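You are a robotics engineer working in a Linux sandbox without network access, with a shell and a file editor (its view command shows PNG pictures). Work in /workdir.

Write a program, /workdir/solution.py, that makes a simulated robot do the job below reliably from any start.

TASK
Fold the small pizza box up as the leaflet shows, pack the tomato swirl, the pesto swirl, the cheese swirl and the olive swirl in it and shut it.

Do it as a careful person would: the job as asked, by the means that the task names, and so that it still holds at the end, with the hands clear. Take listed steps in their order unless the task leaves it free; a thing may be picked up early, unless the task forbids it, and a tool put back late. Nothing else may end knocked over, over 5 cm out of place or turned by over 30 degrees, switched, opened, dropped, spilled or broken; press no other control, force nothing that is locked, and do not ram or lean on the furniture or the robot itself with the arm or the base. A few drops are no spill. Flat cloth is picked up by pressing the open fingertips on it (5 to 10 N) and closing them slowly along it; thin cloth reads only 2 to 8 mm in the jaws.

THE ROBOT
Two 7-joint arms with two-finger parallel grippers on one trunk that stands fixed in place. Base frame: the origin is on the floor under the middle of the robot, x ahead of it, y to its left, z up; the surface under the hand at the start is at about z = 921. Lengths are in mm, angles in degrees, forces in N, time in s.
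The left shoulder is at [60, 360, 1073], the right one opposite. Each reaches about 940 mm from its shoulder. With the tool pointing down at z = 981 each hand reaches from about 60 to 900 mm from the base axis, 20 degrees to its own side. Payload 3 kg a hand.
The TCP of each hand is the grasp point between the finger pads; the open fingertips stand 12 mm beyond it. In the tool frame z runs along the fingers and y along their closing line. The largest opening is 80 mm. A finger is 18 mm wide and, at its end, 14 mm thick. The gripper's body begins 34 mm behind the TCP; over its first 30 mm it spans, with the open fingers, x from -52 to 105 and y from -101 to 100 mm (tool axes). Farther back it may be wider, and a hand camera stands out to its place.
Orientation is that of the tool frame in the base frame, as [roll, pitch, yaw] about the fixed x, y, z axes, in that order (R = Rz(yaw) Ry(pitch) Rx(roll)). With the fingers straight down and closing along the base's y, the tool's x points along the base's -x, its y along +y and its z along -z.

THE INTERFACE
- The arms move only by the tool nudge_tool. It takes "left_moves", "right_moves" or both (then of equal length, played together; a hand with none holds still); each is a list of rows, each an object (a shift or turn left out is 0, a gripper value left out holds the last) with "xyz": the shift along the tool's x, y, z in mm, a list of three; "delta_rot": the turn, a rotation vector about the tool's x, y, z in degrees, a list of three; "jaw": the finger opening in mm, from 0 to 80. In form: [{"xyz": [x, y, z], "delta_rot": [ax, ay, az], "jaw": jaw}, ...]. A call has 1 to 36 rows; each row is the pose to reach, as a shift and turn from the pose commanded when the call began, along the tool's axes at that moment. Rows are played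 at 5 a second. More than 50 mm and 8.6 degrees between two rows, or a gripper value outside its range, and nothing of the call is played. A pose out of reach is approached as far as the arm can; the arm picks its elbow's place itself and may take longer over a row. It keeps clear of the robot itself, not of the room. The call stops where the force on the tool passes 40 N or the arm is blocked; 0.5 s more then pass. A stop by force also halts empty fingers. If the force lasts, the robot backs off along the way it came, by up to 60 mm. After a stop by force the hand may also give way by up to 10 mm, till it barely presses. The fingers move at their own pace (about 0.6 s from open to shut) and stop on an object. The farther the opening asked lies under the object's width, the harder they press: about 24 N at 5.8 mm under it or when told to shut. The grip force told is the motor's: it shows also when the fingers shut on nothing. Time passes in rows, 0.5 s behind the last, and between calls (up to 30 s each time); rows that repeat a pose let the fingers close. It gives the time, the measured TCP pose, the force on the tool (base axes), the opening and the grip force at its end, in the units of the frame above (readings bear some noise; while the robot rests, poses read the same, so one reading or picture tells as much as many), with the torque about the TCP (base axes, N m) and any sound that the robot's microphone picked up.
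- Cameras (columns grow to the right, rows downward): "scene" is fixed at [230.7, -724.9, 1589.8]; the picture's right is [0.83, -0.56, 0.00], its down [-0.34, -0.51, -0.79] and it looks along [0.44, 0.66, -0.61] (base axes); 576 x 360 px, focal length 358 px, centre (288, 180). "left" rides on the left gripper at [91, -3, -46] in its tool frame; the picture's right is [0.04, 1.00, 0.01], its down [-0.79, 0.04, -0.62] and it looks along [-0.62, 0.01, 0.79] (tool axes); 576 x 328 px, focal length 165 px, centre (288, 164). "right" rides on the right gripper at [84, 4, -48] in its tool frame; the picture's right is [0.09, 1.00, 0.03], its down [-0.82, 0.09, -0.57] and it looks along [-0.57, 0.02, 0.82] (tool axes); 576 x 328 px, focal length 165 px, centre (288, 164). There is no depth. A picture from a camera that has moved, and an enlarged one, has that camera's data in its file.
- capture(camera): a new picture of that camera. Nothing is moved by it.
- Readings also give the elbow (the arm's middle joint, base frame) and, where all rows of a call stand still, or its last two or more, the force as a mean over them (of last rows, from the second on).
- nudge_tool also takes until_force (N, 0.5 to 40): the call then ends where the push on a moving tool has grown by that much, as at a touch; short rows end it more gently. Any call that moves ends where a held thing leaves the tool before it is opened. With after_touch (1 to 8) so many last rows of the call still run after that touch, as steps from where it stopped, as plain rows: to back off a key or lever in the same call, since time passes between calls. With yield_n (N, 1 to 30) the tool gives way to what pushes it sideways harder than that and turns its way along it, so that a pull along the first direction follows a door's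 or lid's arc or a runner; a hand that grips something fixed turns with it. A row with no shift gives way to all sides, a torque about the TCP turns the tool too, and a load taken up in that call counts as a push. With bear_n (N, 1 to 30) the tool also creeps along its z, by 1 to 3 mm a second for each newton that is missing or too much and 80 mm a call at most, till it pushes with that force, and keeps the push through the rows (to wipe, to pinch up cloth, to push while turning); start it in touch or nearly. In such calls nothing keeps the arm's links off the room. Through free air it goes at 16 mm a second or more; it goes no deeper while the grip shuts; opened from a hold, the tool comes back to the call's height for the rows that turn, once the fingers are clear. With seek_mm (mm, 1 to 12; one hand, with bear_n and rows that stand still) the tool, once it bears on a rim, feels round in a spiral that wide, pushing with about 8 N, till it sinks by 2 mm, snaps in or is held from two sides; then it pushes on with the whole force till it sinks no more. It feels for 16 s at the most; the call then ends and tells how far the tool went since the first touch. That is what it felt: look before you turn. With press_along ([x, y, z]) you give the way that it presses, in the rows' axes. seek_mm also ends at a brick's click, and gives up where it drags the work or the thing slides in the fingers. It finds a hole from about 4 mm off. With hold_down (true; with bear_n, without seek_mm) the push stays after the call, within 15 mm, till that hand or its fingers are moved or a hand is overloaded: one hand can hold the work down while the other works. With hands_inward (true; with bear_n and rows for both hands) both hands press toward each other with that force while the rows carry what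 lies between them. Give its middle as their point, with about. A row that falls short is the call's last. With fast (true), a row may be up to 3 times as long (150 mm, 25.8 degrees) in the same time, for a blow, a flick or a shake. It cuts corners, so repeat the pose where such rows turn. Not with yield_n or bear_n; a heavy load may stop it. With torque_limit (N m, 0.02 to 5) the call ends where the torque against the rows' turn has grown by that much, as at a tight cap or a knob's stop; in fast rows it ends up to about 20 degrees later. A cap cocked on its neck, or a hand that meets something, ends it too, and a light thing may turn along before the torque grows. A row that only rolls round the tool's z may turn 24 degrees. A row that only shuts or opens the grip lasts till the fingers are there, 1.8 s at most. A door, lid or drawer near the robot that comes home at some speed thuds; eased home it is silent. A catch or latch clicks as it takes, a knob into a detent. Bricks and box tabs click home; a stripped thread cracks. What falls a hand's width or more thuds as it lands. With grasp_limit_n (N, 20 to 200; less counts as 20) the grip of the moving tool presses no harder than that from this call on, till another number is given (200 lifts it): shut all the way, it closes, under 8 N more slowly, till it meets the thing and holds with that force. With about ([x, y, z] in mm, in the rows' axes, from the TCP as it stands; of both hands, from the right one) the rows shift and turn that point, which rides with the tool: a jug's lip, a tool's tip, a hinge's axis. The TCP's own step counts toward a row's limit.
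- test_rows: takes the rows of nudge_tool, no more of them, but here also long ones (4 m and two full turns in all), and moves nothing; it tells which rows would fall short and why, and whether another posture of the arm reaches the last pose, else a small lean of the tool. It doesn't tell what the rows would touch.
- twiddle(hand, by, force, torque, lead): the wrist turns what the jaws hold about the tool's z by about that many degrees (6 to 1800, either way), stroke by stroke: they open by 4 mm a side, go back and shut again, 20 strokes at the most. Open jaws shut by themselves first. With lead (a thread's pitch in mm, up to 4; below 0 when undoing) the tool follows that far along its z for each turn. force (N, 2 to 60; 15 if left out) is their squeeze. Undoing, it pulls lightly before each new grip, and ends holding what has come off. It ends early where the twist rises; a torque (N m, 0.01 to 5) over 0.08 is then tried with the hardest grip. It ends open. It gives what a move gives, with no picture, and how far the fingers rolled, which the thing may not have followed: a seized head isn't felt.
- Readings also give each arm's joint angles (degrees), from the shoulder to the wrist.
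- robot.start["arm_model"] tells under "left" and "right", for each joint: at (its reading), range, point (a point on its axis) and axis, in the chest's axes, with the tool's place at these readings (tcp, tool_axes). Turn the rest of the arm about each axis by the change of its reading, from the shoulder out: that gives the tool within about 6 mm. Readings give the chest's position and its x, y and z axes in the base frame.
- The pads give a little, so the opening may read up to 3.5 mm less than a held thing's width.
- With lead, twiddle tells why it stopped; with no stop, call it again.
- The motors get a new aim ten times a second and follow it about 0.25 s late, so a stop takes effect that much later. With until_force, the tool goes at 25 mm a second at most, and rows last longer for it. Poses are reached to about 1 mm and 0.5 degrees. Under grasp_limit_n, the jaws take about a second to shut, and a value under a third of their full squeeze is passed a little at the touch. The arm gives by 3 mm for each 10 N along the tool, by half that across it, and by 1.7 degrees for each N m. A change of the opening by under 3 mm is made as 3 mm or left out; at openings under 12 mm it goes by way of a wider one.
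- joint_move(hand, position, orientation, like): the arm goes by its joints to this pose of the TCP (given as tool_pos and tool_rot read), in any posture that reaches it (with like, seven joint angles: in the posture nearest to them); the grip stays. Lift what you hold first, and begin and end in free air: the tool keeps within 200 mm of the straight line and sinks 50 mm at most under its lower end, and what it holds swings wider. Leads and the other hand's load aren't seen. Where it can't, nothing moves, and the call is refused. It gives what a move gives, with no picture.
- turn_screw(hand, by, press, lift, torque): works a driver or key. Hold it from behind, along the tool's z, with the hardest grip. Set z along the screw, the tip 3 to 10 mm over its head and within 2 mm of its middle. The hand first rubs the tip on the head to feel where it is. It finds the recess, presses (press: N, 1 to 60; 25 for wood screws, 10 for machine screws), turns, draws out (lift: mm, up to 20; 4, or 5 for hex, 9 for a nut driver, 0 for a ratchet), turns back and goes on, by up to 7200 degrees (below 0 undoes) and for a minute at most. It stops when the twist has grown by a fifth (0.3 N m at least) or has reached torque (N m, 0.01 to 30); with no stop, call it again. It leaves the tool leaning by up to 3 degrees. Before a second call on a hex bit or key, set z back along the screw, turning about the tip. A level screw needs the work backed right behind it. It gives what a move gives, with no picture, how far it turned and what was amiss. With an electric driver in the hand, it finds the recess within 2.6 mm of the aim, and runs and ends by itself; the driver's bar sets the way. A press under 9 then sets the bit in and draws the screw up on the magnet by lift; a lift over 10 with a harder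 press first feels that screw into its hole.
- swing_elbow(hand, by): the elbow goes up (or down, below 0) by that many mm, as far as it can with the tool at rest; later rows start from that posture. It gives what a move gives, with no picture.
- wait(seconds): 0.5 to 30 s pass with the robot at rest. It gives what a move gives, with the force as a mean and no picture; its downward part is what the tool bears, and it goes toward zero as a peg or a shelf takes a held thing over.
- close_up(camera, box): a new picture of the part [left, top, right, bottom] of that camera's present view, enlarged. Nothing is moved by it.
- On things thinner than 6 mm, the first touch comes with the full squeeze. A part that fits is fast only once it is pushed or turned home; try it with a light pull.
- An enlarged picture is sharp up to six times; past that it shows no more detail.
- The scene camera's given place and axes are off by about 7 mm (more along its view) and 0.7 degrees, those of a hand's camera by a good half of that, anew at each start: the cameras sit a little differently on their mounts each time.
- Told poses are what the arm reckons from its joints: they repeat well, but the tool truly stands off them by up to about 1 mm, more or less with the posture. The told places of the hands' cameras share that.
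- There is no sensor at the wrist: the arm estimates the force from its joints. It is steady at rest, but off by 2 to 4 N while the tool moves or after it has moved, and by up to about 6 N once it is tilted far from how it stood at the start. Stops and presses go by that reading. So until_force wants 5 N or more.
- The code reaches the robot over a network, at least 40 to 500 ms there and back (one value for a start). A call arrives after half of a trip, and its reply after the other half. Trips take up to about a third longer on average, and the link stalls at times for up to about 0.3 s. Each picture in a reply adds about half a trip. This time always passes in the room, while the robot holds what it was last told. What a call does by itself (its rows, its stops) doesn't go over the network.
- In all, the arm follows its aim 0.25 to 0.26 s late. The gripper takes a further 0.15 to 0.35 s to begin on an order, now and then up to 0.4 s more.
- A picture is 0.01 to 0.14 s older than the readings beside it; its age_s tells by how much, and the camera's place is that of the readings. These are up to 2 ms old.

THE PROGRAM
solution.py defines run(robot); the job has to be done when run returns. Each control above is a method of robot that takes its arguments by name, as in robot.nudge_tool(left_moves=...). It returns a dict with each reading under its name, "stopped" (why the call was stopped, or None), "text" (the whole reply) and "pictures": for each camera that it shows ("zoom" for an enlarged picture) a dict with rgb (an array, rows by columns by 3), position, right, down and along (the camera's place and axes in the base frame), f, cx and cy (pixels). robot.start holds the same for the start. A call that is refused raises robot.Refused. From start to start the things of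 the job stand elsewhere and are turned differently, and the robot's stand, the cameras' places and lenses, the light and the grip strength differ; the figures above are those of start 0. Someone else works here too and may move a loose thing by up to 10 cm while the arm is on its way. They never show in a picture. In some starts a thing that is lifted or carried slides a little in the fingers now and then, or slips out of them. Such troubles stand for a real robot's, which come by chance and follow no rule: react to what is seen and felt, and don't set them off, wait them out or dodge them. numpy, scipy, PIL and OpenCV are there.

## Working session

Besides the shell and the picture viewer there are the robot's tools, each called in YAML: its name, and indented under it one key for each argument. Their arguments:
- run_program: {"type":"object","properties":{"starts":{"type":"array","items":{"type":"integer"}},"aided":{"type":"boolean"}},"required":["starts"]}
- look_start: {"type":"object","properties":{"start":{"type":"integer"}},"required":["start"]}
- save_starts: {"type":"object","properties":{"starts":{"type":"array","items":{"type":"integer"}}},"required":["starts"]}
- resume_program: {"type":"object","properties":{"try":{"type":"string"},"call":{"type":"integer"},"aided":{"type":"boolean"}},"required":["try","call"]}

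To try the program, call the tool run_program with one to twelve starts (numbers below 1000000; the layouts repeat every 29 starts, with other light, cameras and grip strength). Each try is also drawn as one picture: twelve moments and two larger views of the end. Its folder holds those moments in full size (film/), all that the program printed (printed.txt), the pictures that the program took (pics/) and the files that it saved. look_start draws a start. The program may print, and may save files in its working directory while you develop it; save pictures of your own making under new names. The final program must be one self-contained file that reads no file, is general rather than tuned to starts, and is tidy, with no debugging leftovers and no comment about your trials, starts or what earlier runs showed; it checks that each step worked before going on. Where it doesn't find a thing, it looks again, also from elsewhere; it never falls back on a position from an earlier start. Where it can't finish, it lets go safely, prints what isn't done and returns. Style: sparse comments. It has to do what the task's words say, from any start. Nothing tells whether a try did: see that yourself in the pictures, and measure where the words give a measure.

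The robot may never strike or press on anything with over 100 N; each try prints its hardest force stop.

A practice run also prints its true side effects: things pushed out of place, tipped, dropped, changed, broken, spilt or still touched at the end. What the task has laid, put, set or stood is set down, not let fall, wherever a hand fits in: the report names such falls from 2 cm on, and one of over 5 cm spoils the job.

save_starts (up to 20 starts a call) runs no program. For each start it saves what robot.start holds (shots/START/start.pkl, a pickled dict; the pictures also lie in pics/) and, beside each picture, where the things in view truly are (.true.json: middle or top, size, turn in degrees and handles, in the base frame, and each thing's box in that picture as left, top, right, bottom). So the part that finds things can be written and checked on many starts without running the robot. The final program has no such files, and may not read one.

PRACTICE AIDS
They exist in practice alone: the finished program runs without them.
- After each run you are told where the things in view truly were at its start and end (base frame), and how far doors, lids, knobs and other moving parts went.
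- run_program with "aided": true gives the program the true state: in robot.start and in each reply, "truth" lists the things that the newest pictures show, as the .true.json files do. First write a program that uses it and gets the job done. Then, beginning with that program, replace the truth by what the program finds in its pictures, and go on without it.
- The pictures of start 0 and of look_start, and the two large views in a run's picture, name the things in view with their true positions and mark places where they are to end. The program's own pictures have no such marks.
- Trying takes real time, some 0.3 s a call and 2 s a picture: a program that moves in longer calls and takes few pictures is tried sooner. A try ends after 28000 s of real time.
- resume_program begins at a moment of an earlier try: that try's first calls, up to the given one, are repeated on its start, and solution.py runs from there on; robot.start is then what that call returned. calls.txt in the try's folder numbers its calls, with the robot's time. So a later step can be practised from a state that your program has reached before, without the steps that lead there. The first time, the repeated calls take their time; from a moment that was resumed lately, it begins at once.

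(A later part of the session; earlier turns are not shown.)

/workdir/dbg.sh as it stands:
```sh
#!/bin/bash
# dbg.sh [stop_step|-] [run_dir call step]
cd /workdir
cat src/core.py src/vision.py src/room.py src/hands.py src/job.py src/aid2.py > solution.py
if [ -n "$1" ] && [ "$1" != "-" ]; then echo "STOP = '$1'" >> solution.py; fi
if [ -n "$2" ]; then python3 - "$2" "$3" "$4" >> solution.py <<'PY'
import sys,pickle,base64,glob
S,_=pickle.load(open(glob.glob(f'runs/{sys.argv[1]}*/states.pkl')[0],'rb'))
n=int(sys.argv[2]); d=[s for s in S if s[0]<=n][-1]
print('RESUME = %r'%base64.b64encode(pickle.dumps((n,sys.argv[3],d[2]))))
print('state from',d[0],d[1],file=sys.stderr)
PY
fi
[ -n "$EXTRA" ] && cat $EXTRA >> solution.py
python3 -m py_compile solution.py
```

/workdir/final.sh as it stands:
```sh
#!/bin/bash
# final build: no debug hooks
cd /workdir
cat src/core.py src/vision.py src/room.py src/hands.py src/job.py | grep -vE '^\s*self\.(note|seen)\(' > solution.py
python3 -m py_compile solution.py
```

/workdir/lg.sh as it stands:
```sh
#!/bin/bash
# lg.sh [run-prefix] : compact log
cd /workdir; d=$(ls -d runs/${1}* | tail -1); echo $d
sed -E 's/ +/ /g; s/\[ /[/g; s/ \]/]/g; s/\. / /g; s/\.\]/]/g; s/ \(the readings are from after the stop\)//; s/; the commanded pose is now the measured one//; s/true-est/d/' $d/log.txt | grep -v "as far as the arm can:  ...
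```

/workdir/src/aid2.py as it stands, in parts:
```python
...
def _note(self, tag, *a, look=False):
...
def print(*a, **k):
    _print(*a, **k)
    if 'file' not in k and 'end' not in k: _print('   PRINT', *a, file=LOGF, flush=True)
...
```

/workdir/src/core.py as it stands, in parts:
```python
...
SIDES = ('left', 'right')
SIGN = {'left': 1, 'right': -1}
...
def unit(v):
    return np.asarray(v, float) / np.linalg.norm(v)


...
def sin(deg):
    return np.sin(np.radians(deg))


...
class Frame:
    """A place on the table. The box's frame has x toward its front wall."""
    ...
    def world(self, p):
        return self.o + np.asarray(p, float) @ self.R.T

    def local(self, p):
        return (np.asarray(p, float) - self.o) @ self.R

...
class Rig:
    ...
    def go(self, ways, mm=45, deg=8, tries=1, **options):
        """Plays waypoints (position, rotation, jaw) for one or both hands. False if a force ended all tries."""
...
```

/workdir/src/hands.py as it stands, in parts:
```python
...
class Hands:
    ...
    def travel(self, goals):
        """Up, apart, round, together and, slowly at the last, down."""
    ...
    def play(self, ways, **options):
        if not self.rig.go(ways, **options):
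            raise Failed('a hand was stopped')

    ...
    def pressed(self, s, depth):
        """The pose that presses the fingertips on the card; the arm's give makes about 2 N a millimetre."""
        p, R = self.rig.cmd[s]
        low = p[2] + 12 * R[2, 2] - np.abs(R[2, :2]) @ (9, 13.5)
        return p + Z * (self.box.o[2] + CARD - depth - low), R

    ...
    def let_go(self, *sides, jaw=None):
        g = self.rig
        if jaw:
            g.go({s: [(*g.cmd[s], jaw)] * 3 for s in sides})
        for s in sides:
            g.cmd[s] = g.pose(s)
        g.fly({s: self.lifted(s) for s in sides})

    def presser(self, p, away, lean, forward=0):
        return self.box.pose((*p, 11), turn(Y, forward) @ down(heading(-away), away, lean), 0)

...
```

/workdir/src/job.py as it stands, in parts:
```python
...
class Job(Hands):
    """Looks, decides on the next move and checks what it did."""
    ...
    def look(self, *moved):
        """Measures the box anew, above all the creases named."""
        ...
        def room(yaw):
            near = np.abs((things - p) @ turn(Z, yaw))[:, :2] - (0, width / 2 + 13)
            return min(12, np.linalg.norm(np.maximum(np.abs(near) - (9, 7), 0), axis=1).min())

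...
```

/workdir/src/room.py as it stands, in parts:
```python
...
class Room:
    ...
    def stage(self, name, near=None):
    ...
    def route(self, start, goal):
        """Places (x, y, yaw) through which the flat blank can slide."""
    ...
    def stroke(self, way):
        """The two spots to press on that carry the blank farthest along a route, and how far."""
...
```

```bash
cd /workdir && ls runs | cut -d_ -f1 | uniq -c | tr '\n' ';'; echo; python3 - <<'E'
import glob,re,collections
cnt=collections.Counter()
for f in sorted(glob.glob('runs/*/log.txt')+glob.glob('*/*/log.txt')+glob.glob('*/*/*/log.txt')):
    if cnt['f'+f]: continue
    cnt['f'+f]=1; mv='?'; L=open(f).read().split('\n')
    for i,l in enumerate(L):
        m=re.search(r'(>>|====) (\w+)',l)
        if m: mv=m[2]; cnt[mv]+=1
        m=re.search(r'row (\d+) \((\w+).*limit at (\d+)',l)
        if m:
            nxt=next((x for x in L[i+1:i+5] if '|' in x),'')
            print(f.split('/')[-2],mv,m.groups(),re.sub(' +',' ',nxt)[:130])
print({k:v for k,v in cnt.items() if '/' not in k})
E
```

```text
      1 003;      1 004;      1 005;      1 006;      1 007;      1 008;      1 009;      1 010;      1 011;      1 012;      1 013;      1 014;      1 015;      1 016;      1 017;      1 018;      1 019;      1 020;      1 021;      1 022;      1 023;      1 024;      1 025;      1 026;      1 027;      1 028;      1 029;      1 030;      1 031;      1 032;      1 033;      1 034;      1 035;      1 036;      1 037;      1 038;      1 039;      1 040;      1 041;      1 042;      1 043;      1 044;      1 045;      1 046;      1 047;      6 048;      1 049;      1 050;      6 051;      1 052;      2 053;      1 054;      1 055;      1 056;      1 057;      1 058;      1 059;      1 060;      1 061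;      1 062;      1 063;      1 064;      1 065;      1 066;      1 067;      1 068;      1 069;      1 070;      1 071;      1 072;      1 073;      1 074;      1 075;      1 076;      1 077;      1 078;      4 079;      1 080;      1 081;      1 082;      1 083;      1 084;      1 085;      1 086;      1 087;      1 088;      1 089;      1 090;      1 091;      1 092;     12 093;      1 094;      1 095;      1 096;      3 097;     12 098;     12 099;      1 100;      1 101;     12 102;      1 103;      1 104;      1 105;      1 106;      1 107;      1 108;     12 109;     12 110;      6 111;
053_start1 pry ('3', 'left', '40') 97 205 failed | l [ 1. 44. 6.6] F [1. 1. 3.] j9.0 | r [ 0.6 -109.5 1.9] F [ 2. -1. 2.] j50.4 | true-est [ 1.4 2.4 -0.2] 0.4 ls 14
053_start1 pry ('4', 'left', '40') 112 237 failed | l [ 2.7 44.1 6.7] F [-1. 1. 1.] j0.0 | r [ 0.2 -109.2 2.2] F [2. 1. 2.] j50.0 | true-est [ 0.2 4.9 -0.2] 0.5 ls 1
053_start1 pry ('4', 'left', '40') 123 259 failed | l [ 1.8 44.2 6.4] F [-1. 1. 2.] j10.0 | r [ 0.9 -108.6 1.9] F [0. 1. 5.] j50.0 | true-est [ 2.2 5.1 -0.2] 0.7 ls 
053_start1 pry ('4', 'left', '43') 154 327 failed | l [ 1.2 42.8 5.1] F [ 2. -1. 2.] j9.4 | r [ 1. -109.5 1.9] F [ 1. -1. 3.] j49.8 | true-est [ 0.3 6. -0.2] 0.6 ls 
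053_start1 pry ('4', 'left', '40') 165 350 failed | l [ 1. 44.4 5. ] F [ 0. -0. -0.] j6.0 | r [ -0. -110.1 2.1] F [2. 0. 3.] j49.6 | true-est [ 1. 3.6 -0.2] 0.5 ls 8
053_start26 pry ('2', 'left', '40') 93 198 failed | l [ 1.7 43.6 6.6] F [3. 2. 3.] j0.0 | r [ 1.5 -110. 2.3] F [-1. -1. 0.] j49.7 | true-est [ 2. 3.7 -0.8] 0.3 ls 14
054_start1 ? ('2', 'left', '40') 99 207 step [44. -0.5] [48.6 0.7] [-0.5 0. -0.1] | l [ 2.4 43.5 6.5] F [-0. 3. 1.] j1.2 | r [ 0.9 -110.2 2.2] F [ 2. -1. 2.] j50.4
054_start1 ? ('2', 'left', '40') 100 207 end | l [ 2.4 43.5 6.5] F [-0. 3. 1.] j1.2 | r [ 0.9 -110.2 2.2] F [ 2. -1. 2.] j50.4 | true-est [-0.8 2. -0.2] 0.4 ls 14
055_start1 ? ('1', 'left', '40') 102 209 step 42.8 [48.7 0.9] [ 0. 0. -0. 0. 0. -0. 0. 0. -0. 0. 0. -0. 0. 0. -0. 0. 0. -0. 0. 0. -0. 0. 0. -0. 0. 0. -0. 0. 0. -0.
055_start1 ? ('1', 'left', '40') 134 260 step 46.0 [52.4 0.5] [-0.3 0.1 0.1 -0.3 0.1 0.1 -0.3 0.1 0.1 -0.3 0.1 0.1 -0.3 0.1 0.1 -0.3 0.1 0.1 -0.3 0.1 0.1 -0.3 0.1 
056_start1 pry ('7', 'left', '43') 97 206 failed | l [ 3.4 41.1 6.8] F [-1. 2. -0.] j5.8 | r [ 1.2 -111.8 13.5] F [2. 1. 4.] j50.4 | true-est [ 1.8 -0.1 -0.2] 0.5 ls
056_start1 pry ('6', 'left', '40') 108 231 failed | l [ 2.7 39.9 6.5] F [-0. 1. 2.] j0.0 | r [ 0.3 -113.6 8.5] F [ 2. -0. 1.] j50.0 | true-est [ 1.2 -0.8 -0.2] 0.8 l
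056_start1 pry ('5', 'left', '40') 119 255 failed | l [ 2.6 39.9 6.9] F [-1. 0. 0.] j10.0 | r [ 0.5 -113.8 3.8] F [ 1. -1. 2.] j50.0 | true-est [ 1.4 0.2 -0.2] 1.0 l
056_start1 roll_front ('11', 'right', '48') 234 545 failed | l [-58.9 88.1 32.8] F [-3. 2. 2.] j2.8 | r [ 76.4 -11. 43.5] F [ 2. -2. 8.] j32.2 | true-est [-0.1 0.9 -0.2] -0.0
056_start1 roll_front ('18', 'right', '40') 245 570 failed | l [-58.3 89.5 33. ] F [0. 0. 2.] j2.8 | r [ 82.1 -12.3 30.4] F [3. 0. 3.] j45.4 | true-est [-1.1 1.6 -0.2] -0.4 f
056_start1 roll_front ('17', 'right', '43') 256 596 failed | l [-58.4 87.2 33.2] F [-1. -1. 2.] j2.8 | r [ 79.7 -12.1 32. ] F [1. 2. 5.] j44.6 | true-est [-0.7 0.6 -0.2] 0.1 
061_start1 roll_front ('9', 'right', '45') 238 552 down | l [-57.7 88.4 33.5] F [-3. 0. 2.] j2.8 | r [ 82.7 -14. 15.6] F [ 3. -1. 5.] j29.2 | true-est [ 2.2 1.4 -0.2] 0.3 fr
061_start1 roll_front ('7', 'right', '43') 238 552 down | l [-57.7 88.4 33.5] F [-3. 0. 2.] j2.8 | r [ 82.7 -14. 15.6] F [ 3. -1. 5.] j29.2 | true-est [ 2.2 1.4 -0.2] 0.3 fr
061_start1 roll_front ('9', 'right', '47') 267 593 down | l [-56.4 87. 33.6] F [ 1. -1. 1.] j2.8 | r [ 81.9 -14. 14.6] F [ 2. -1. 1.] j29.2 | true-est [ 1. -0.1 -0.2] 0.0 ti
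061_start1 roll_front ('5', 'right', '47') 267 593 down | l [-56.4 87. 33.6] F [ 1. -1. 1.] j2.8 | r [ 81.9 -14. 14.6] F [ 2. -1. 1.] j29.2 | true-est [ 1. -0.1 -0.2] 0.0 ti
061_start1 roll_front ('9', 'right', '49') 301 637 down | l [-57.4 87.1 33.1] F [ 0. -0. 0.] j2.8 | r [ 81.3 -14. 13.1] F [3. 1. 1.] j29.6 | true-est [ 0.4 0.1 -0.2] -0.0 fr
061_start1 roll_front ('9', 'right', '50') 332 678 down | l [-56.4 88.1 33.1] F [-1. 1. 1.] j2.8 | r [ 80.8 -12.1 17.8] F [ 5. 3. 10.] j29.8 | true-est [ 0.9 0.8 -0.2] -0.1 
061_start1 roll_front ('5', 'right', '46') 332 678 down | l [-56.4 88.1 33.1] F [-1. 1. 1.] j2.8 | r [ 80.8 -12.1 17.8] F [ 5. 3. 10.] j29.8 | true-est [ 0.9 0.8 -0.2] -0.1 
061_start1 roll_front ('8', 'right', '48') 362 718 down | l [-56.9 86.9 32.2] F [-2. 1. 4.] j2.8 | r [ 80.8 -14.5 11.8] F [3. 0. 1.] j28.6 | true-est [-0.2 -0.8 -0.2] -0.0 f
061_start1 roll_front ('9', 'right', '44') 394 760 down | l [-56.5 86.9 33.4] F [-0. 1. 0.] j2.8 | r [ 81.2 -13.6 15. ] F [ 1. -0. 5.] j29.2 | true-est [ 0.3 -0.2 -0.2] 0.0 
061_start1 roll_front ('6', 'right', '53') 394 760 down | l [-56.5 86.9 33.4] F [-0. 1. 0.] j2.8 | r [ 81.2 -13.6 15. ] F [ 1. -0. 5.] j29.2 | true-est [ 0.3 -0.2 -0.2] 0.0 
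062_start1 roll_front ('15', 'right', '42') 245 574 down | l [-58.1 86.7 33.4] F [2. 0. 2.] j2.8 | r [ 80.8 -11.3 23. ] F [ 2. 1. 24.] j33.6 | true-est [ 2.5 0.1 -0.2] 1.0 fr
063_start1 roll_front ('5', 'right', '43') 242 550 down | l [-83.8 0.1 54. ] F [-1. 0. 3.] j79.6 | r [ 79.6 -12.4 40.9] F [ 0. 1. 21.] j32.8 | true-est [ 0.1 0.6 -0.2] 0.2 f
073_start1 fold_over ('16', 'right', '40') 346 796 failed | l [-278.6 98.5 31.1] F [-0. 1. 2.] j0.0 | r [-210.3 -42.5 4. ] F [1. 1. 2.] j10.0 | true-est [-0.7 -2.8 -0.2] 5.0
079_start2903 push_ear ('22', 'right', '42') 161 390 failed | l [-62.7 96.8 35.4] F [-3. 3. 0.] j3.0 | r [108.9 -87.2 34.4] F [ 3. -3. 0.] j48.1 | true-est [-9.4 9.4 0. ] -0.1
079_start2903 roll_front ('32', 'right', '44') 243 626 failed | l [-84. 0.9 46.9] F [-0. 0. 3.] j59.2 | r [ 88. -12.1 50.4] F [1. 1. 2.] j32.2 | true-est [-1.5 1.1 0. ] 0.2 fron
079_start2903 roll_front ('7', 'right', '49') 243 626 failed | l [-84. 0.9 46.9] F [-0. 0. 3.] j59.2 | r [ 88. -12.1 50.4] F [1. 1. 2.] j32.2 | true-est [-1.5 1.1 0. ] 0.2 fron
079_start2903 roll_front ('31', 'right', '44') 253 656 failed | l [-83.1 0.6 46.2] F [-1. 0. 3.] j58.5 | r [ 87.7 -12.4 50.4] F [-1. -1. 5.] j32.9 | true-est [-1.4 1.2 0. ] 0.5 
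079_start2903 roll_front ('7', 'right', '50') 253 656 failed | l [-83.1 0.6 46.2] F [-1. 0. 3.] j58.5 | r [ 87.7 -12.4 50.4] F [-1. -1. 5.] j32.9 | true-est [-1.4 1.2 0. ] 0.5 
079_start2903 roll_front ('31', 'right', '43') 263 686 failed | l [-83.2 0.2 46.6] F [-2. -0. 2.] j58.8 | r [ 88. -12.7 50.3] F [0. 2. 2.] j32.9 | true-est [-1.2 0.5 0. ] 0.3 fr
079_start2903 roll_front ('7', 'right', '47') 263 686 failed | l [-83.2 0.2 46.6] F [-2. -0. 2.] j58.8 | r [ 88. -12.7 50.3] F [0. 2. 2.] j32.9 | true-est [-1.2 0.5 0. ] 0.3 fr
079_start2903 roll_front ('32', 'right', '43') 273 717 failed | l [-81.6 0.5 46.6] F [-0. -1. 3.] j59.2 | r [ 88.3 -12.5 50.4] F [-1. -1. 4.] j32.6 | true-est [-1. 0.7 0. ] 0.3 
079_start2903 roll_front ('6', 'right', '50') 273 717 failed | l [-81.6 0.5 46.6] F [-0. -1. 3.] j59.2 | r [ 88.3 -12.5 50.4] F [-1. -1. 4.] j32.6 | true-est [-1. 0.7 0. ] 0.3 
079_start2912 slide ('13', 'left', '40') 19 40 failed | l [257.2 -35.2 5.6] F [ 2. 2. -0.] j0.0 | r [ -6.7 168.5 4.9] F [0. 2. 0.] j0.0 | true-est [85.8 39.5 0.3] -9.8
079_start2912 slide ('9', 'left', '40') 31 64 failed | l [159.8 -26.6 5.5] F [2. 1. 2.] j0.0 | r [-170.4 181.5 4.8] F [ 1. -0. -0.] j0.0 | true-est [-14.5 0.9 0.3] -23.2
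079_start2912 slide ('12', 'left', '40') 40 84 failed | l [141.3 -81.9 5. ] F [3. 3. 4.] j9.9 | r [-140.4 182.4 4.2] F [0. 5. 5.] j0.0 | true-est [-21.6 -25.9 0.3] -33.5
079_start2912 slide ('26', 'right', '40') 50 109 failed | l [172.8 -90.8 5. ] F [1. 3. 2.] j0.0 | r [-138. 165.6 4.3] F [-5. 2. 10.] j10.1 | true-est [32.4 -4.9 0.3] -63.5
079_start2912 tilt ('7', 'left', '40') 139 322 failed | l [-12.7 100.8 8.4] F [ 0. -2. 3.] j9.7 | r [ 1.6 -96.5 82.8] F [-1. -2. -0.] j50.0 | true-est [-0.1 3.3 -0.4] 0.
079_start2912 fold_over ('14', 'right', '40') 180 417 failed | l [-14.8 108.4 39.7] F [-2. -1. -3.] j0.0 | r [ 15.1 -40.5 5.3] F [-1. -2. 2.] j0.2 | true-est [ -1. -11.5 -0.4] 
079_start2912 push_ear ('22', 'right', '48') 224 528 failed | l [-61.9 94.4 34.6] F [-5. -1. -0.] j2.9 | r [108.7 -88.1 35.5] F [ 2. -2. 1.] j54.3 | true-est [-4.3 6.3 -0.4] 0
079_start2926 push_ear ('23', 'right', '44') 140 307 failed | l [-62.9 95.2 33.6] F [-0. 2. -0.] j3.0 | r [105.7 -85.2 35.6] F [0. 1. 0.] j53.6 | true-est [-7. 8.6 -0.4] 0.1 t
079_start2926 roll_front ('30', 'right', '43') 221 532 failed | l [-83.7 0.4 46.9] F [ 2. -0. 4.] j58.1 | r [ 87.8 -12.4 49.2] F [-1. -1. 4.] j31.9 | true-est [-1.9 0.7 -0.4] 0.
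079_start2926 roll_front ('6', 'right', '48') 221 532 failed | l [-83.7 0.4 46.9] F [ 2. -0. 4.] j58.1 | r [ 87.8 -12.4 49.2] F [-1. -1. 4.] j31.9 | true-est [-1.9 0.7 -0.4] 0.
079_start2926 roll_front ('30', 'right', '43') 231 559 failed | l [-81.2 -0.9 47.2] F [0. 0. 4.] j58.9 | r [ 86.9 -10.7 54.4] F [2. 4. 4.] j32.7 | true-est [-0.9 0.1 -0.4] 0.1 f
079_start2926 roll_front ('6', 'right', '43') 231 559 failed | l [-81.2 -0.9 47.2] F [0. 0. 4.] j58.9 | r [ 86.9 -10.7 54.4] F [2. 4. 4.] j32.7 | true-est [-0.9 0.1 -0.4] 0.1 f
079_start2926 roll_front ('29', 'right', '45') 241 588 failed | l [-81.9 -0.1 47.3] F [1. 1. 1.] j59.3 | r [ 87.7 -11.8 54.1] F [-0. 2. 5.] j31.9 | true-est [-1.5 0.7 -0.4] 0.2 
079_start2926 roll_front ('5', 'right', '46') 241 588 failed | l [-81.9 -0.1 47.3] F [1. 1. 1.] j59.3 | r [ 87.7 -11.8 54.1] F [-0. 2. 5.] j31.9 | true-est [-1.5 0.7 -0.4] 0.2 
079_start2926 roll_front ('30', 'right', '43') 251 616 failed | l [-81.7 0.8 47.3] F [0. 0. 2.] j59.3 | r [ 87. -12.3 50.1] F [-1. 1. 4.] j32.7 | true-est [-2.4 2.1 -0.4] 0.6 fr
079_start2926 roll_front ('6', 'right', '48') 251 616 failed | l [-81.7 0.8 47.3] F [0. 0. 2.] j59.3 | r [ 87. -12.3 50.1] F [-1. 1. 4.] j32.7 | true-est [-2.4 2.1 -0.4] 0.6 fr
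080_start2903 ? ('2', 'right', '40') 180 400 a 96.0 | l [-61.8 94.4 34.8] F [-1. 2. 0.] j3.0 | r [110. -88.7 35.8] F [ 1. -1. 0.] j53.6 | true-est [-4.3 7.1 0. ] 0.0 t
088_start2912 ? ('11', 'right', '48') 164 357 lean25 FAILED | l [-15.2 97.8 6.9] F [-4. -4. 4.] j0.0 | r [ 2.6 -121.2 14.3] F [ 0. -2. 1.] j50.4
088_start2912 ? ('10', 'right', '47') 171 371 lean25s FAILED | l [-14. 98.2 7. ] F [-1. 1. 5.] j0.0 | r [ 2.1 -122.9 15.5] F [-1. -3. 1.] j50.2
093_start2935 slide ('11', 'right', '61') 19 32 failed | l [-176.8 -158.3 3.9] F [-3. -2. 6.] j0.0 | r [153.3 102.8 4.3] F [ 7. -8. 8.] j0.0 | true-est [ 6.8 -7. 0.2] 14.9
093_start2935 slide ('10', 'right', '45') 
093_start2935 slide ('3', 'right', '47') 29 48 failed | l [-210.6 -112.2 4.2] F [-2. -2. 3.] j0.0 | r [175.6 51.5 5.3] F [ 3. -3. 2.] j9.9 | true-est [ 1.9 -11.4 0.2] 1.9
093_start2935 slide ('5', 'right', '65') 38 63 failed | l [-208.9 -131.4 4.1] F [-3. 1. 4.] j0.0 | r [162.7 65.5 4.1] F [ 5. -8. 6.] j0.0 | true-est [ -5.1 -13.2 0.2] 6.0
093_start2935 slide ('10', 'right', '41') 
093_start2935 slide ('13', 'right', '48') 48 80 failed | l [-197.5 -193.5 4.4] F [-0. 0. 1.] j0.0 | r [103.4 88. 4.7] F [ 1. -10. 5.] j0.0 | true-est [-36.9 -16.5 0.2] 18.4
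093_start2935 slide ('12', 'right', '56') 
093_start2935 slide ('8', 'right', '55') 
093_start2935 slide ('8', 'right', '51') 
093_start2935 slide ('3', 'right', '50') 
093_start2938 tilt ('7', 'left', '40') 79 176 failed | l [-13.8 100.5 7.2] F [0. 0. 4.] j0.0 | r [ 1.7 -94.2 84.4] F [ 1. -1. 1.] j49.6 | true-est [0.1 3.9 0.3] -0.1
093_start2938 tilt ('7', 'left', '40') 105 237 failed | l [-13.8 101.7 6.4] F [-0. 3. 4.] j0.0 | r [ 1.7 -95.7 80.9] F [ 0. -3. 1.] j49.6 | true-est [-0.5 4.9 0.3] -0.1
093_start2938 tilt ('7', 'left', '40') 116 262 failed | l [-11.7 99.8 8. ] F [1. 1. 5.] j9.6 | r [ 2.3 -95.5 83.6] F [-1. -4. 2.] j49.6 | true-est [-0.1 3.3 0.3] 0.1
093_start2945 roll_front ('20', 'right', '44') 192 468 failed | r [ 90. -12.5 14.7] F [-0. -0. 3.] j10.5 | true-est [ 0.7 -0.8 0.1] 0.0 front 90 top 81 inner 99 ls 90 lfe 90 lbe
093_start2945 roll_front ('11', 'right', '44') 192 468 failed | r [ 90. -12.5 14.7] F [-0. -0. 3.] j10.5 | true-est [ 0.7 -0.8 0.1] 0.0 front 90 top 81 inner 99 ls 90 lfe 90 lbe
099_start3021 fold_over ('14', 'right', '40') 126 266 failed | l [-15.5 107.2 38.9] F [0. 4. 1.] j0.0 | r [ 16.6 -39.2 5.9] F [-3. -2. 7.] j0.4 | true-est [ -1. -11.5 -0.1] 0.2
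099_start3036 carry ('6', 'left', '40') 411 976 hover [587.3 15.9 947. 53.5 27.3] [100. 100. 100.] | l [-133.3 244.4 89.8] F [-3. -1. -1.] j79.9
099_start3036 close_lid ('30', 'left', '55') 553 1253 failed | r [ 63.6 -87.9 33.2] F [ 2. -4. 4.] j2.7 | true-est [ 2.8 -0.7 -0.1] 0.1 front 89 top 90 inner 89 back 60 lid 61
099_start3036 close_lid ('30', 'left', '50') 564 1282 failed | r [ 62.9 -87.9 32.8] F [ 3. -2. 1.] j2.7 | true-est [ 2.3 -0.2 -0.1] -0.1 front 89 top 91 inner 89 back 60 lid 6
099_start3036 close_lid ('31', 'left', '48') 576 1311 failed | r [ 64.7 -87.9 33.9] F [ 2. -2. 3.] j2.7 | true-est [ 3.1 -1.2 -0.1] 0.3 front 89 top 91 inner 89 back 60 lid 62
099_start3036 close_lid ('30', 'left', '46') 588 1340 failed | r [ 62.4 -87.6 32.6] F [ 3. -1. 0.] j2.7 | true-est [ 2.5 -0.3 -0.1] -0.0 front 89 top 91 inner 89 back 60 lid 6
102_start3047 fold_over ('14', 'right', '40') 116 269 failed | l [-14.3 107.3 40.1] F [-1. 2. -1.] j0.0 | r [ 15.6 -40.4 6.2] F [-1. -1. 6.] j0.0 | true-est [-1.1 -9.3 -0.2] 0.
109_start3103 fold_over ('14', 'left', '40') 134 285 failed | l [-12.6 41.7 6.3] F [ 0. -2. 7.] j9.8 | r [ 15.5 -105.9 38.8] F [-0. 1. -2.] j0.0
109_start3130 roll_front ('3', 'right', '40') 212 504 seat 1.3 | r [ 89.4 -12.6 10. ] F [-4. -6. 30.] j15.2
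111_start3144 slide ('21', 'left', '40') 22 48 hard | l [221.3 -55.4 4.2] F [-0. 0. 1.] j9.3 | r [ -0.2 193.2 4.1] F [-0. 1. -0.] j0.0
111_start3144 slide ('14', 'left', '40') 33 69 hard | l [160.7 -43. 4.5] F [0. 1. 1.] j9.9 | r [-161.1 182.8 4.1] F [ 1. 2. -0.] j0.0
111_start3145 slide ('4', 'right', '40') 39 78 hard | l [-203.6 -116. 4.5] F [ 2. -2. 2.] j0.0 | r [170. 70.6 4.2] F [0. 0. 2.] j3.8
111_start3145 slide ('6', 'right', '40') 47 93 hard | l [-194.7 -124.6 4.8] F [ 0. -1. -1.] j0.0 | r [167.7 78.2 4.1] F [ 1. -1. 4.] j7.4
111_start3145 fold_over ('14', 'right', '40') 156 332 hard | l [-14.7 107.1 39.6] F [-0. 0. -2.] j0.0 | r [ 15.1 -40.2 6. ] F [-3. -6. 12.] j9.3
111_start3146 slide ('32', 'right', '54') 22 58 hard | l [164.4 76.6 4.5] F [-1. 2. 2.] j0.0 | r [-161.8 305.7 1. ] F [-1. -1. -1.] j9.9
{'lay_out': 61, 'slide': 197, 'calibrate': 59, 'fold_sides': 61, 'pry': 14, 'fold_over': 286, 'fold_ears': 53, 'push_ear': 230, 'fold_front': 53, 'lift_front': 51, 'roll_front': 76, 'curl_front': 1, 'fold_lid': 52, 'carry': 114, 'tilt': 342, 'tilt_tray': 52, 'pack': 45, 'shut': 45, 'swing_lid': 11, 'lift_lid': 36, 'close_lid': 41}
```

```bash
cd /workdir && cat > tmp/ex_slide.py <<'E'
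LOOKS = False
def run(robot):
    self = Job(robot); g = self.rig
    goal = self.room.stage('sides', self.room.stage('ears'))
    way = self.room.route(self.box, goal); sp, count = self.room.stroke(way); spots = dict(zip(SIDES, sp))
    way = way[:min(count, 4)]
    for jaw, mm, lean in ((0, 9, 6), (0, 4, 6), (20, 9, 0), (0, 9, 0), (0, 9, 14), (20, 9, 8), (5, 9, 6)):
        b = self.box
        line = unit((*(spots['left'] - spots['right']), 0))
        self.travel({s: (*self.presser(p, line * SIGN[s], lean)[:2], jaw) for s, p in spots.items()})
        self.play({s: [self.pressed(s, 4 - jaw / 2 * sin(lean))] for s in spots}, mm=2)
        _note(self, 'pressed', jaw, mm, lean)
        frames = [Frame((x, y, b.o[2]), yaw) for x, y, yaw in [*way[1:], *way[-2::-1]]]
        ok = g.go({s: [(f.world(b.local(g.cmd[s][0])), f.R @ b.R.T @ g.cmd[s][1]) for f in frames] for s in spots}, mm=mm)
        _note(self, 'RESULT', jaw, mm, lean, ok)
        self.let_go(*SIDES); self.look()
E
EXTRA=tmp/ex_slide.py ./dbg.sh - 111_start3144 18 lay_out
```

```text
state from 18 slide
```

resume_program:
  try: "111_start3144"
  call: 18
  aided: true

```text
start 3144: the program ran to its end; ended at 161 s after 57 calls; force stops 0; side effects: none; picture: runs/112_start3144/film.png
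truly, at the start (base frame, mm): small pizza box middle [530.0, -40.0, 927.0], turned -133.0 degrees; tomato swirl middle [616.0, 384.0, 949.0], turned 42.0 degrees; small pizza box inside top [531.0, -41.0, 929.0], turned -133.0 degrees; pesto swirl middle [525.0, 292.0, 949.0], turned -134.0 degrees; cheese swirl middle [593.0, 267.0, 949.0], turned -136.0 degrees; olive swirl middle [532.0, 393.0, 949.0], turned -38.0 degrees; small pizza box left side middle [607.0, 41.0, 927.0], turned to 0.0 degrees (shut 90.0, open 0.0); small pizza box front wall middle [445.0, 40.0, 927.0], turned to -0.0 degrees (shut 90.0, open 0.0); small pizza box left front ear middle [522.0, 122.0, 927.0], turned to -0.0 degrees (shut 90.0, open 0.0); small pizza box back wall middle [615.0, -121.0, 927.0], turned to -0.0 degrees (shut 90.0, open 0.0); small pizza box left back ear middle [692.0, -39.0, 927.0], turned to 0.0 degrees (shut 90.0, open 0.0); small pizza box wall top middle [424.0, 60.0, 927.0], turned to -0.0 degrees (shut 90.0, open 0.0); small serving board middle [580.0, 320.0, 931.0], turned 180.0 degrees; small pizza box right side middle [453.0, -122.0, 927.0], turned to 0.0 degrees (shut 90.0, open 0.0); small pizza box inner wall middle [403.0, 80.0, 927.0], turned to -0.0 degrees (shut 90.0, open 0.0); small pizza box right front ear middle [367.0, -41.0, 927.0], turned to -0.0 degrees (shut 90.0, open 0.0)
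truly, at the end (base frame, mm): small pizza box middle [528.0, -41.0, 927.0], turned -134.0 degrees; tomato swirl middle [616.0, 384.0, 949.0], turned 42.0 degrees; small pizza box inside top [529.0, -42.0, 929.0], turned -134.0 degrees; pesto swirl middle [525.0, 292.0, 949.0], turned -134.0 degrees; cheese swirl middle [593.0, 267.0, 949.0], turned -136.0 degrees; olive swirl middle [532.0, 393.0, 949.0], turned -38.0 degrees; small pizza box left back ear middle [689.0, -41.0, 927.0], turned to 0.0 degrees (shut 90.0, open 0.0); small pizza box right back ear middle [535.0, -203.0, 927.0], turned to -0.0 degrees (shut 90.0, open 0.0); small pizza box left side middle [605.0, 40.0, 927.0], turned to 0.0 degrees (shut 90.0, open 0.0); small pizza box right side middle [450.0, -122.0, 927.0], turned to -0.0 degrees (shut 90.0, open 0.0); small pizza box back wall middle [613.0, -122.0, 927.0], turned to -0.0 degrees (shut 90.0, open 0.0); small pizza box right lid wing middle [626.0, -275.0, 927.0], turned to 0.0 degrees (shut 90.0, open 0.0); small pizza box left lid wing middle [766.0, -128.0, 927.0], turned to 0.0 degrees (shut 90.0, open 0.0); small pizza box lid middle [694.0, -199.0, 927.0], turned to 0.0 degrees (shut 90.0, open 0.0); small pizza box left front ear middle [520.0, 121.0, 927.0], turned to 0.0 degrees (shut 90.0, open 0.0); small pizza box right front ear middle [365.0, -41.0, 927.0], turned to 0.0 degrees (shut 90.0, open 0.0)
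truly, parts that move: small pizza box left side turns from 90 (shut) to 0 (open) degrees: 0 at the start, 0 to 0 on the way, 0 at the end; small pizza box front wall turns from 90 (shut) to 0 (open) degrees: -0 at the start, -0 to -0 on the way, 0 at the end; small pizza box left front ear turns from 90 (shut) to 0 (open) degrees: -0 at the start, -0 to -0 on the way, 0 at the end; small pizza box back wall turns from 90 (shut) to 0 (open) degrees: -0 at the start, -0 to -0 on the way, -0 at the end; small pizza box left back ear turns from 90 (shut) to 0 (open) degrees: 0 at the start, 0 to 0 on the way, 0 at the end; small pizza box wall top turns from 90 (shut) to 0 (open) degrees: -0 at the start, -0 to -0 on the way, -0 at the end; small pizza box right side turns from 90 (shut) to 0 (open) degrees: 0 at the start, 0 to 0 on the way, -0 at the end; small pizza box inner wall turns from 90 (shut) to 0 (open) degrees: -0 at the start, -0 to -0 on the way, 0 at the end
```

```bash
cd /workdir && ./lg.sh 112 200
```

```text
runs/112_start3144
21 43 pressed 0.0 9.0 6.0 | l [173.4 -51.4 3.6] F [2 1 12] j0.0 | r [-115.3 111.9 3.7] F [1 3 11] j0.0
22 48 RESULT 0.0 9.0 6.0 1.0 | l [174.6 -50.2 3.7] F [6 4 12] j0.0 | r [-116.5 111.7 3.8] F [-1 4 7] j0.0
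26 53 SEEN 0.99 [529.2 -42.6 926] 136.6 d [1.1 -0.9 -0] -0.3
29 61 pressed 0.0 4.0 6.0 | l [174.5 -50.2 3.7] F [2 1 8] j0.0 | r [-115.6 111.8 3.7] F [1 3 9] j0.0
31 70 RESULT 0.0 4.0 6.0 1.0 | l [175.2 -50.7 3.7] F [4 3 13] j0.0 | r [-115.9 110.3 3.7] F [2 5 9] j0.0
35 75 SEEN 0.99 [531.7 -42.3 926] 136.9 d [1.1 -1 -0] -0.2
38 83 pressed 20.0 9.0 0.0 | l [173.4 -50.8 3] F [1 1 11] j19.8 | r [-115.4 111.7 3] F [-0 3 7] j20.4
39 87 RESULT 20.0 9.0 0.0 1.0 | l [175.7 -49.9 2.9] F [2 5 11] j19.5 | r [-112.8 113.5 2.8] F [2 1 8] j20.1
43 92 SEEN 0.99 [523.1 -42.6 926] 138.1 d [0.9 -0.8 -0] -0.1
46 100 pressed 0.0 9.0 0.0 | l [174.3 -50.2 3] F [2 0 8] j0.0 | r [-116.2 112.7 2.9] F [1 2 7] j0.0
47 104 RESULT 0.0 9.0 0.0 1.0 | l [168.7 -59.4 3] F [-0 2 11] j0.0 | r [-117 110.4 2.9] F [4 4 6] j0.0
51 109 SEEN 0.99 [527.1 -41.7 926] 137.3 d [1.1 -1 -0] -0.2
54 117 pressed 0.0 9.0 14.0 | l [173.5 -49.9 5] F [0 1 9] j0.0 | r [-116.3 111.3 4.9] F [1 2 7] j0.0
55 122 RESULT 0.0 9.0 14.0 1.0 | l [172.1 -53.3 5.1] F [4 4 12] j0.0 | r [-117.1 111.2 4.9] F [1 4 7] j0.0
59 127 SEEN 0.99 [528 -41.9 926] 136.9 d [0.7 -0.8 -0] 0.1
62 134 pressed 20.0 9.0 8.0 | l [173 -49.8 4.1] F [-0 -0 7] j19.8 | r [-115.5 111.4 4.1] F [1 1 4] j20.4
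63 139 RESULT 20.0 9.0 8.0 1.0 | l [172.4 -51.8 4.1] F [2 2 7] j19.8 | r [-116.6 110.5 4] F [1 2 5] j20.4
67 144 SEEN 0.99 [526.3 -42 926] 138.3 d [1.1 -0.7 -0] -0.3
70 152 pressed 5.0 9.0 6.0 | l [173.7 -49.7 3.7] F [1 1 12] j5.1 | r [-115.5 111.6 3.7] F [0 2 7] j5.1
71 156 RESULT 5.0 9.0 6.0 1.0 | l [170.3 -57.6 3.7] F [5 4 11] j5.4 | r [-114.5 112.3 3.6] F [1 4 8] j5.1
75 161 SEEN 0.99 [527.7 -42.5 926] 136.5 d [0.9 -0.9 -0] -0.0
```

```bash
cd /workdir && sed -i 's/way = way\[:min(count, 4)\]/way = way[:count]/; s/(5, 9, 6)):/(0, 6, 6), (0, 9, 6), (30, 9, 6)):/' tmp/ex_slide.py && python3 - <<'E'
s=open('/workdir/tmp/ex_slide.py').read()
s=s.replace("        self.let_go(*SIDES); self.look()\n","""        self.let_go(*SIDES)
        if not ok:
            self.box = frames[3]; self.look(); b = self.box
            line = unit((*(spots['left'] - spots['right']), 0))
            self.travel({s: self.presser(p, line * SIGN[s], 6) for s, p in spots.items()})
            self.play({s: [self.pressed(s, 3)] for s in spots}, mm=2); f = frames[-1]
            g.go({s: [(f.world(b.local(g.cmd[s][0])), f.R @ b.R.T @ g.cmd[s][1])] for s in spots}, mm=5, deg=2)
            self.box = f; self.let_go(*SIDES)
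        self.look()
""")
open('/workdir/tmp/ex_slide.py','w').write(s)
E
EXTRA=tmp/ex_slide.py ./dbg.sh - 111_start3144 18 lay_out
```

```text
state from 18 slide
```

resume_program:
  try: "111_start3144"
  call: 18
  aided: true

```text
start 3144: the program ran to its end; ended at 279 s after 85 calls; force stops 0; side effects: none; picture: runs/113_start3144/film.png
truly, at the start (base frame, mm): small pizza box middle [530.0, -40.0, 927.0], turned -133.0 degrees; tomato swirl middle [616.0, 384.0, 949.0], turned 42.0 degrees; small pizza box inside top [531.0, -41.0, 929.0], turned -133.0 degrees; pesto swirl middle [525.0, 292.0, 949.0], turned -134.0 degrees; cheese swirl middle [593.0, 267.0, 949.0], turned -136.0 degrees; olive swirl middle [532.0, 393.0, 949.0], turned -38.0 degrees; small pizza box left side middle [607.0, 41.0, 927.0], turned to 0.0 degrees (shut 90.0, open 0.0); small pizza box front wall middle [445.0, 40.0, 927.0], turned to -0.0 degrees (shut 90.0, open 0.0); small pizza box left front ear middle [522.0, 122.0, 927.0], turned to -0.0 degrees (shut 90.0, open 0.0); small pizza box back wall middle [615.0, -121.0, 927.0], turned to -0.0 degrees (shut 90.0, open 0.0); small pizza box left back ear middle [692.0, -39.0, 927.0], turned to 0.0 degrees (shut 90.0, open 0.0); small pizza box wall top middle [424.0, 60.0, 927.0], turned to -0.0 degrees (shut 90.0, open 0.0); small serving board middle [580.0, 320.0, 931.0], turned 180.0 degrees; small pizza box right side middle [453.0, -122.0, 927.0], turned to 0.0 degrees (shut 90.0, open 0.0); small pizza box inner wall middle [403.0, 80.0, 927.0], turned to -0.0 degrees (shut 90.0, open 0.0); small pizza box right front ear middle [367.0, -41.0, 927.0], turned to -0.0 degrees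 (shut 90.0, open 0.0)
truly, at the end (base frame, mm): small pizza box middle [525.0, -41.0, 927.0], turned -133.0 degrees; tomato swirl middle [616.0, 384.0, 949.0], turned 42.0 degrees; small pizza box inside top [526.0, -42.0, 929.0], turned -133.0 degrees; pesto swirl middle [525.0, 292.0, 949.0], turned -134.0 degrees; cheese swirl middle [593.0, 267.0, 949.0], turned -136.0 degrees; olive swirl middle [532.0, 393.0, 949.0], turned -38.0 degrees; small pizza box right back ear middle [533.0, -203.0, 927.0], turned to 0.0 degrees (shut 90.0, open 0.0); small pizza box left back ear middle [687.0, -40.0, 927.0], turned to 0.1 degrees (shut 90.0, open 0.0); small pizza box right side middle [448.0, -123.0, 927.0], turned to 0.0 degrees (shut 90.0, open 0.0); small pizza box left side middle [602.0, 40.0, 927.0], turned to 0.0 degrees (shut 90.0, open 0.0); small pizza box back wall middle [610.0, -122.0, 927.0], turned to 0.0 degrees (shut 90.0, open 0.0); small pizza box left lid wing middle [764.0, -127.0, 927.0], turned to 0.0 degrees (shut 90.0, open 0.0); small pizza box right lid wing middle [624.0, -275.0, 927.0], turned to 0.0 degrees (shut 90.0, open 0.0); small pizza box lid middle [692.0, -199.0, 927.0], turned to 0.0 degrees (shut 90.0, open 0.0); small pizza box right front ear middle [363.0, -42.0, 927.0], turned to 0.0 degrees (shut 90.0, open 0.0); small pizza box left front ear middle [516.0, 121.0, 927.0], turned to 0.0 degrees (shut 90.0, open 0.0)
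truly, parts that move: small pizza box left side turns from 90 (shut) to 0 (open) degrees: 0 at the start, 0 to 0 on the way, 0 at the end; small pizza box front wall turns from 90 (shut) to 0 (open) degrees: -0 at the start, -0 to -0 on the way, -0 at the end; small pizza box left front ear turns from 90 (shut) to 0 (open) degrees: -0 at the start, -0 to -0 on the way, 0 at the end; small pizza box back wall turns from 90 (shut) to 0 (open) degrees: -0 at the start, -0 to -0 on the way, 0 at the end; small pizza box left back ear turns from 90 (shut) to 0 (open) degrees: 0 at the start, 0 to 0.1 on the way, 0.1 at the end; small pizza box wall top turns from 90 (shut) to 0 (open) degrees: -0 at the start, -0.1 to -0 on the way, -0 at the end; small pizza box right side turns from 90 (shut) to 0 (open) degrees: 0 at the start, 0 to 0 on the way, 0 at the end; small pizza box inner wall turns from 90 (shut) to 0 (open) degrees: -0 at the start, -0 to 0.1 on the way, 0 at the end
```

```bash
cd /workdir && ./lg.sh 113 150 | grep -v -E 'elbow|pressed'
```

```text
runs/113_start3144
23 55 RESULT 0.0 9.0 6.0 1.0 | l [175.1 -50.7 3.6] F [9 3 15] j0.0 | r [-117.9 111.7 3.9] F [-4 4 8] j0.0
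27 60 SEEN 0.99 [518.7 -39.2 926] 136.0 d [1.1 -0.6 -0] -0.3
34 93 RESULT 0.0 4.0 6.0 1.0 | l [165.9 -52.8 3.8] F [6 4 12] j0.0 | r [-129.6 104.7 3.6] F [-3 1 7] j0.0
38 98 SEEN 0.99 [521.3 -35.6 926] 137.5 d [1 -1.2 -0] 0.0
43 118 RESULT 20.0 9.0 0.0 1.0 | l [164.4 -54 3] F [6 2 11] j19.8 | r [-127 112.6 3] F [-3 1 8] j20.1
47 124 SEEN 0.99 [501.1 -40 926] 141.1 d [1.4 -0.4 -0] -0.1
52 143 RESULT 0.0 9.0 0.0 1.0 | l [146.4 -79.8 2.8] F [7 3 14] j0.0 | r [-132.6 103.7 2.8] F [-4 3 8] j0.0
56 148 SEEN 0.99 [513.8 -40.1 926] 136.5 d [0.8 -1.2 -0] -0.4
61 168 RESULT 0.0 9.0 14.0 1.0 | l [163.4 -58.6 5] F [7 2 11] j0.0 | r [-132.1 102.7 4.8] F [-2 3 9] j0.0
65 173 SEEN 0.99 [515.9 -38.1 926] 137.5 d [1.1 -0.8 -0] -0.2
70 192 RESULT 20.0 9.0 8.0 1.0 | l [160.9 -58.2 4.1] F [4 1 8] j19.5 | r [-128.4 107 3.9] F [-1 3 5] j20.4
74 198 SEEN 0.99 [517.3 -41 926] 138.4 d [0.7 -1 -0] -0.1
80 222 RESULT 0.0 6.0 6.0 1.0 | l [163.6 -63.3 3.6] F [7 3 11] j0.0 | r [-123.4 107.7 3.7] F [-1 3 8] j0.0
84 227 SEEN 0.99 [522.1 -41 926] 137.2 d [1.1 -1.1 -0] -0.1
89 247 RESULT 0.0 9.0 6.0 1.0 | l [168.3 -56.3 3.6] F [7 2 11] j0.0 | r [-123 108.3 3.9] F [-3 5 7] j0.0
94 254 SEEN 0.99 [516.2 -39.9 926] 136.8 d [1.3 -1.2 -0] 0.0
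99 274 RESULT 30.0 9.0 6.0 1.0 | l [163.7 -58 3.9] F [4 2 8] j29.4 | r [-127.6 103.4 3.8] F [-1 2 5] j29.4
103 279 SEEN 0.99 [524.7 -42.6 926] 136.8 d [1.2 -1.1 -0] -0.2
```

```bash
cd /workdir && ./final.sh && cmp solution.py tmp/final_110.py && cmp solution.py runs/110_start3144/solution.py && echo identical
```

```text
identical
```

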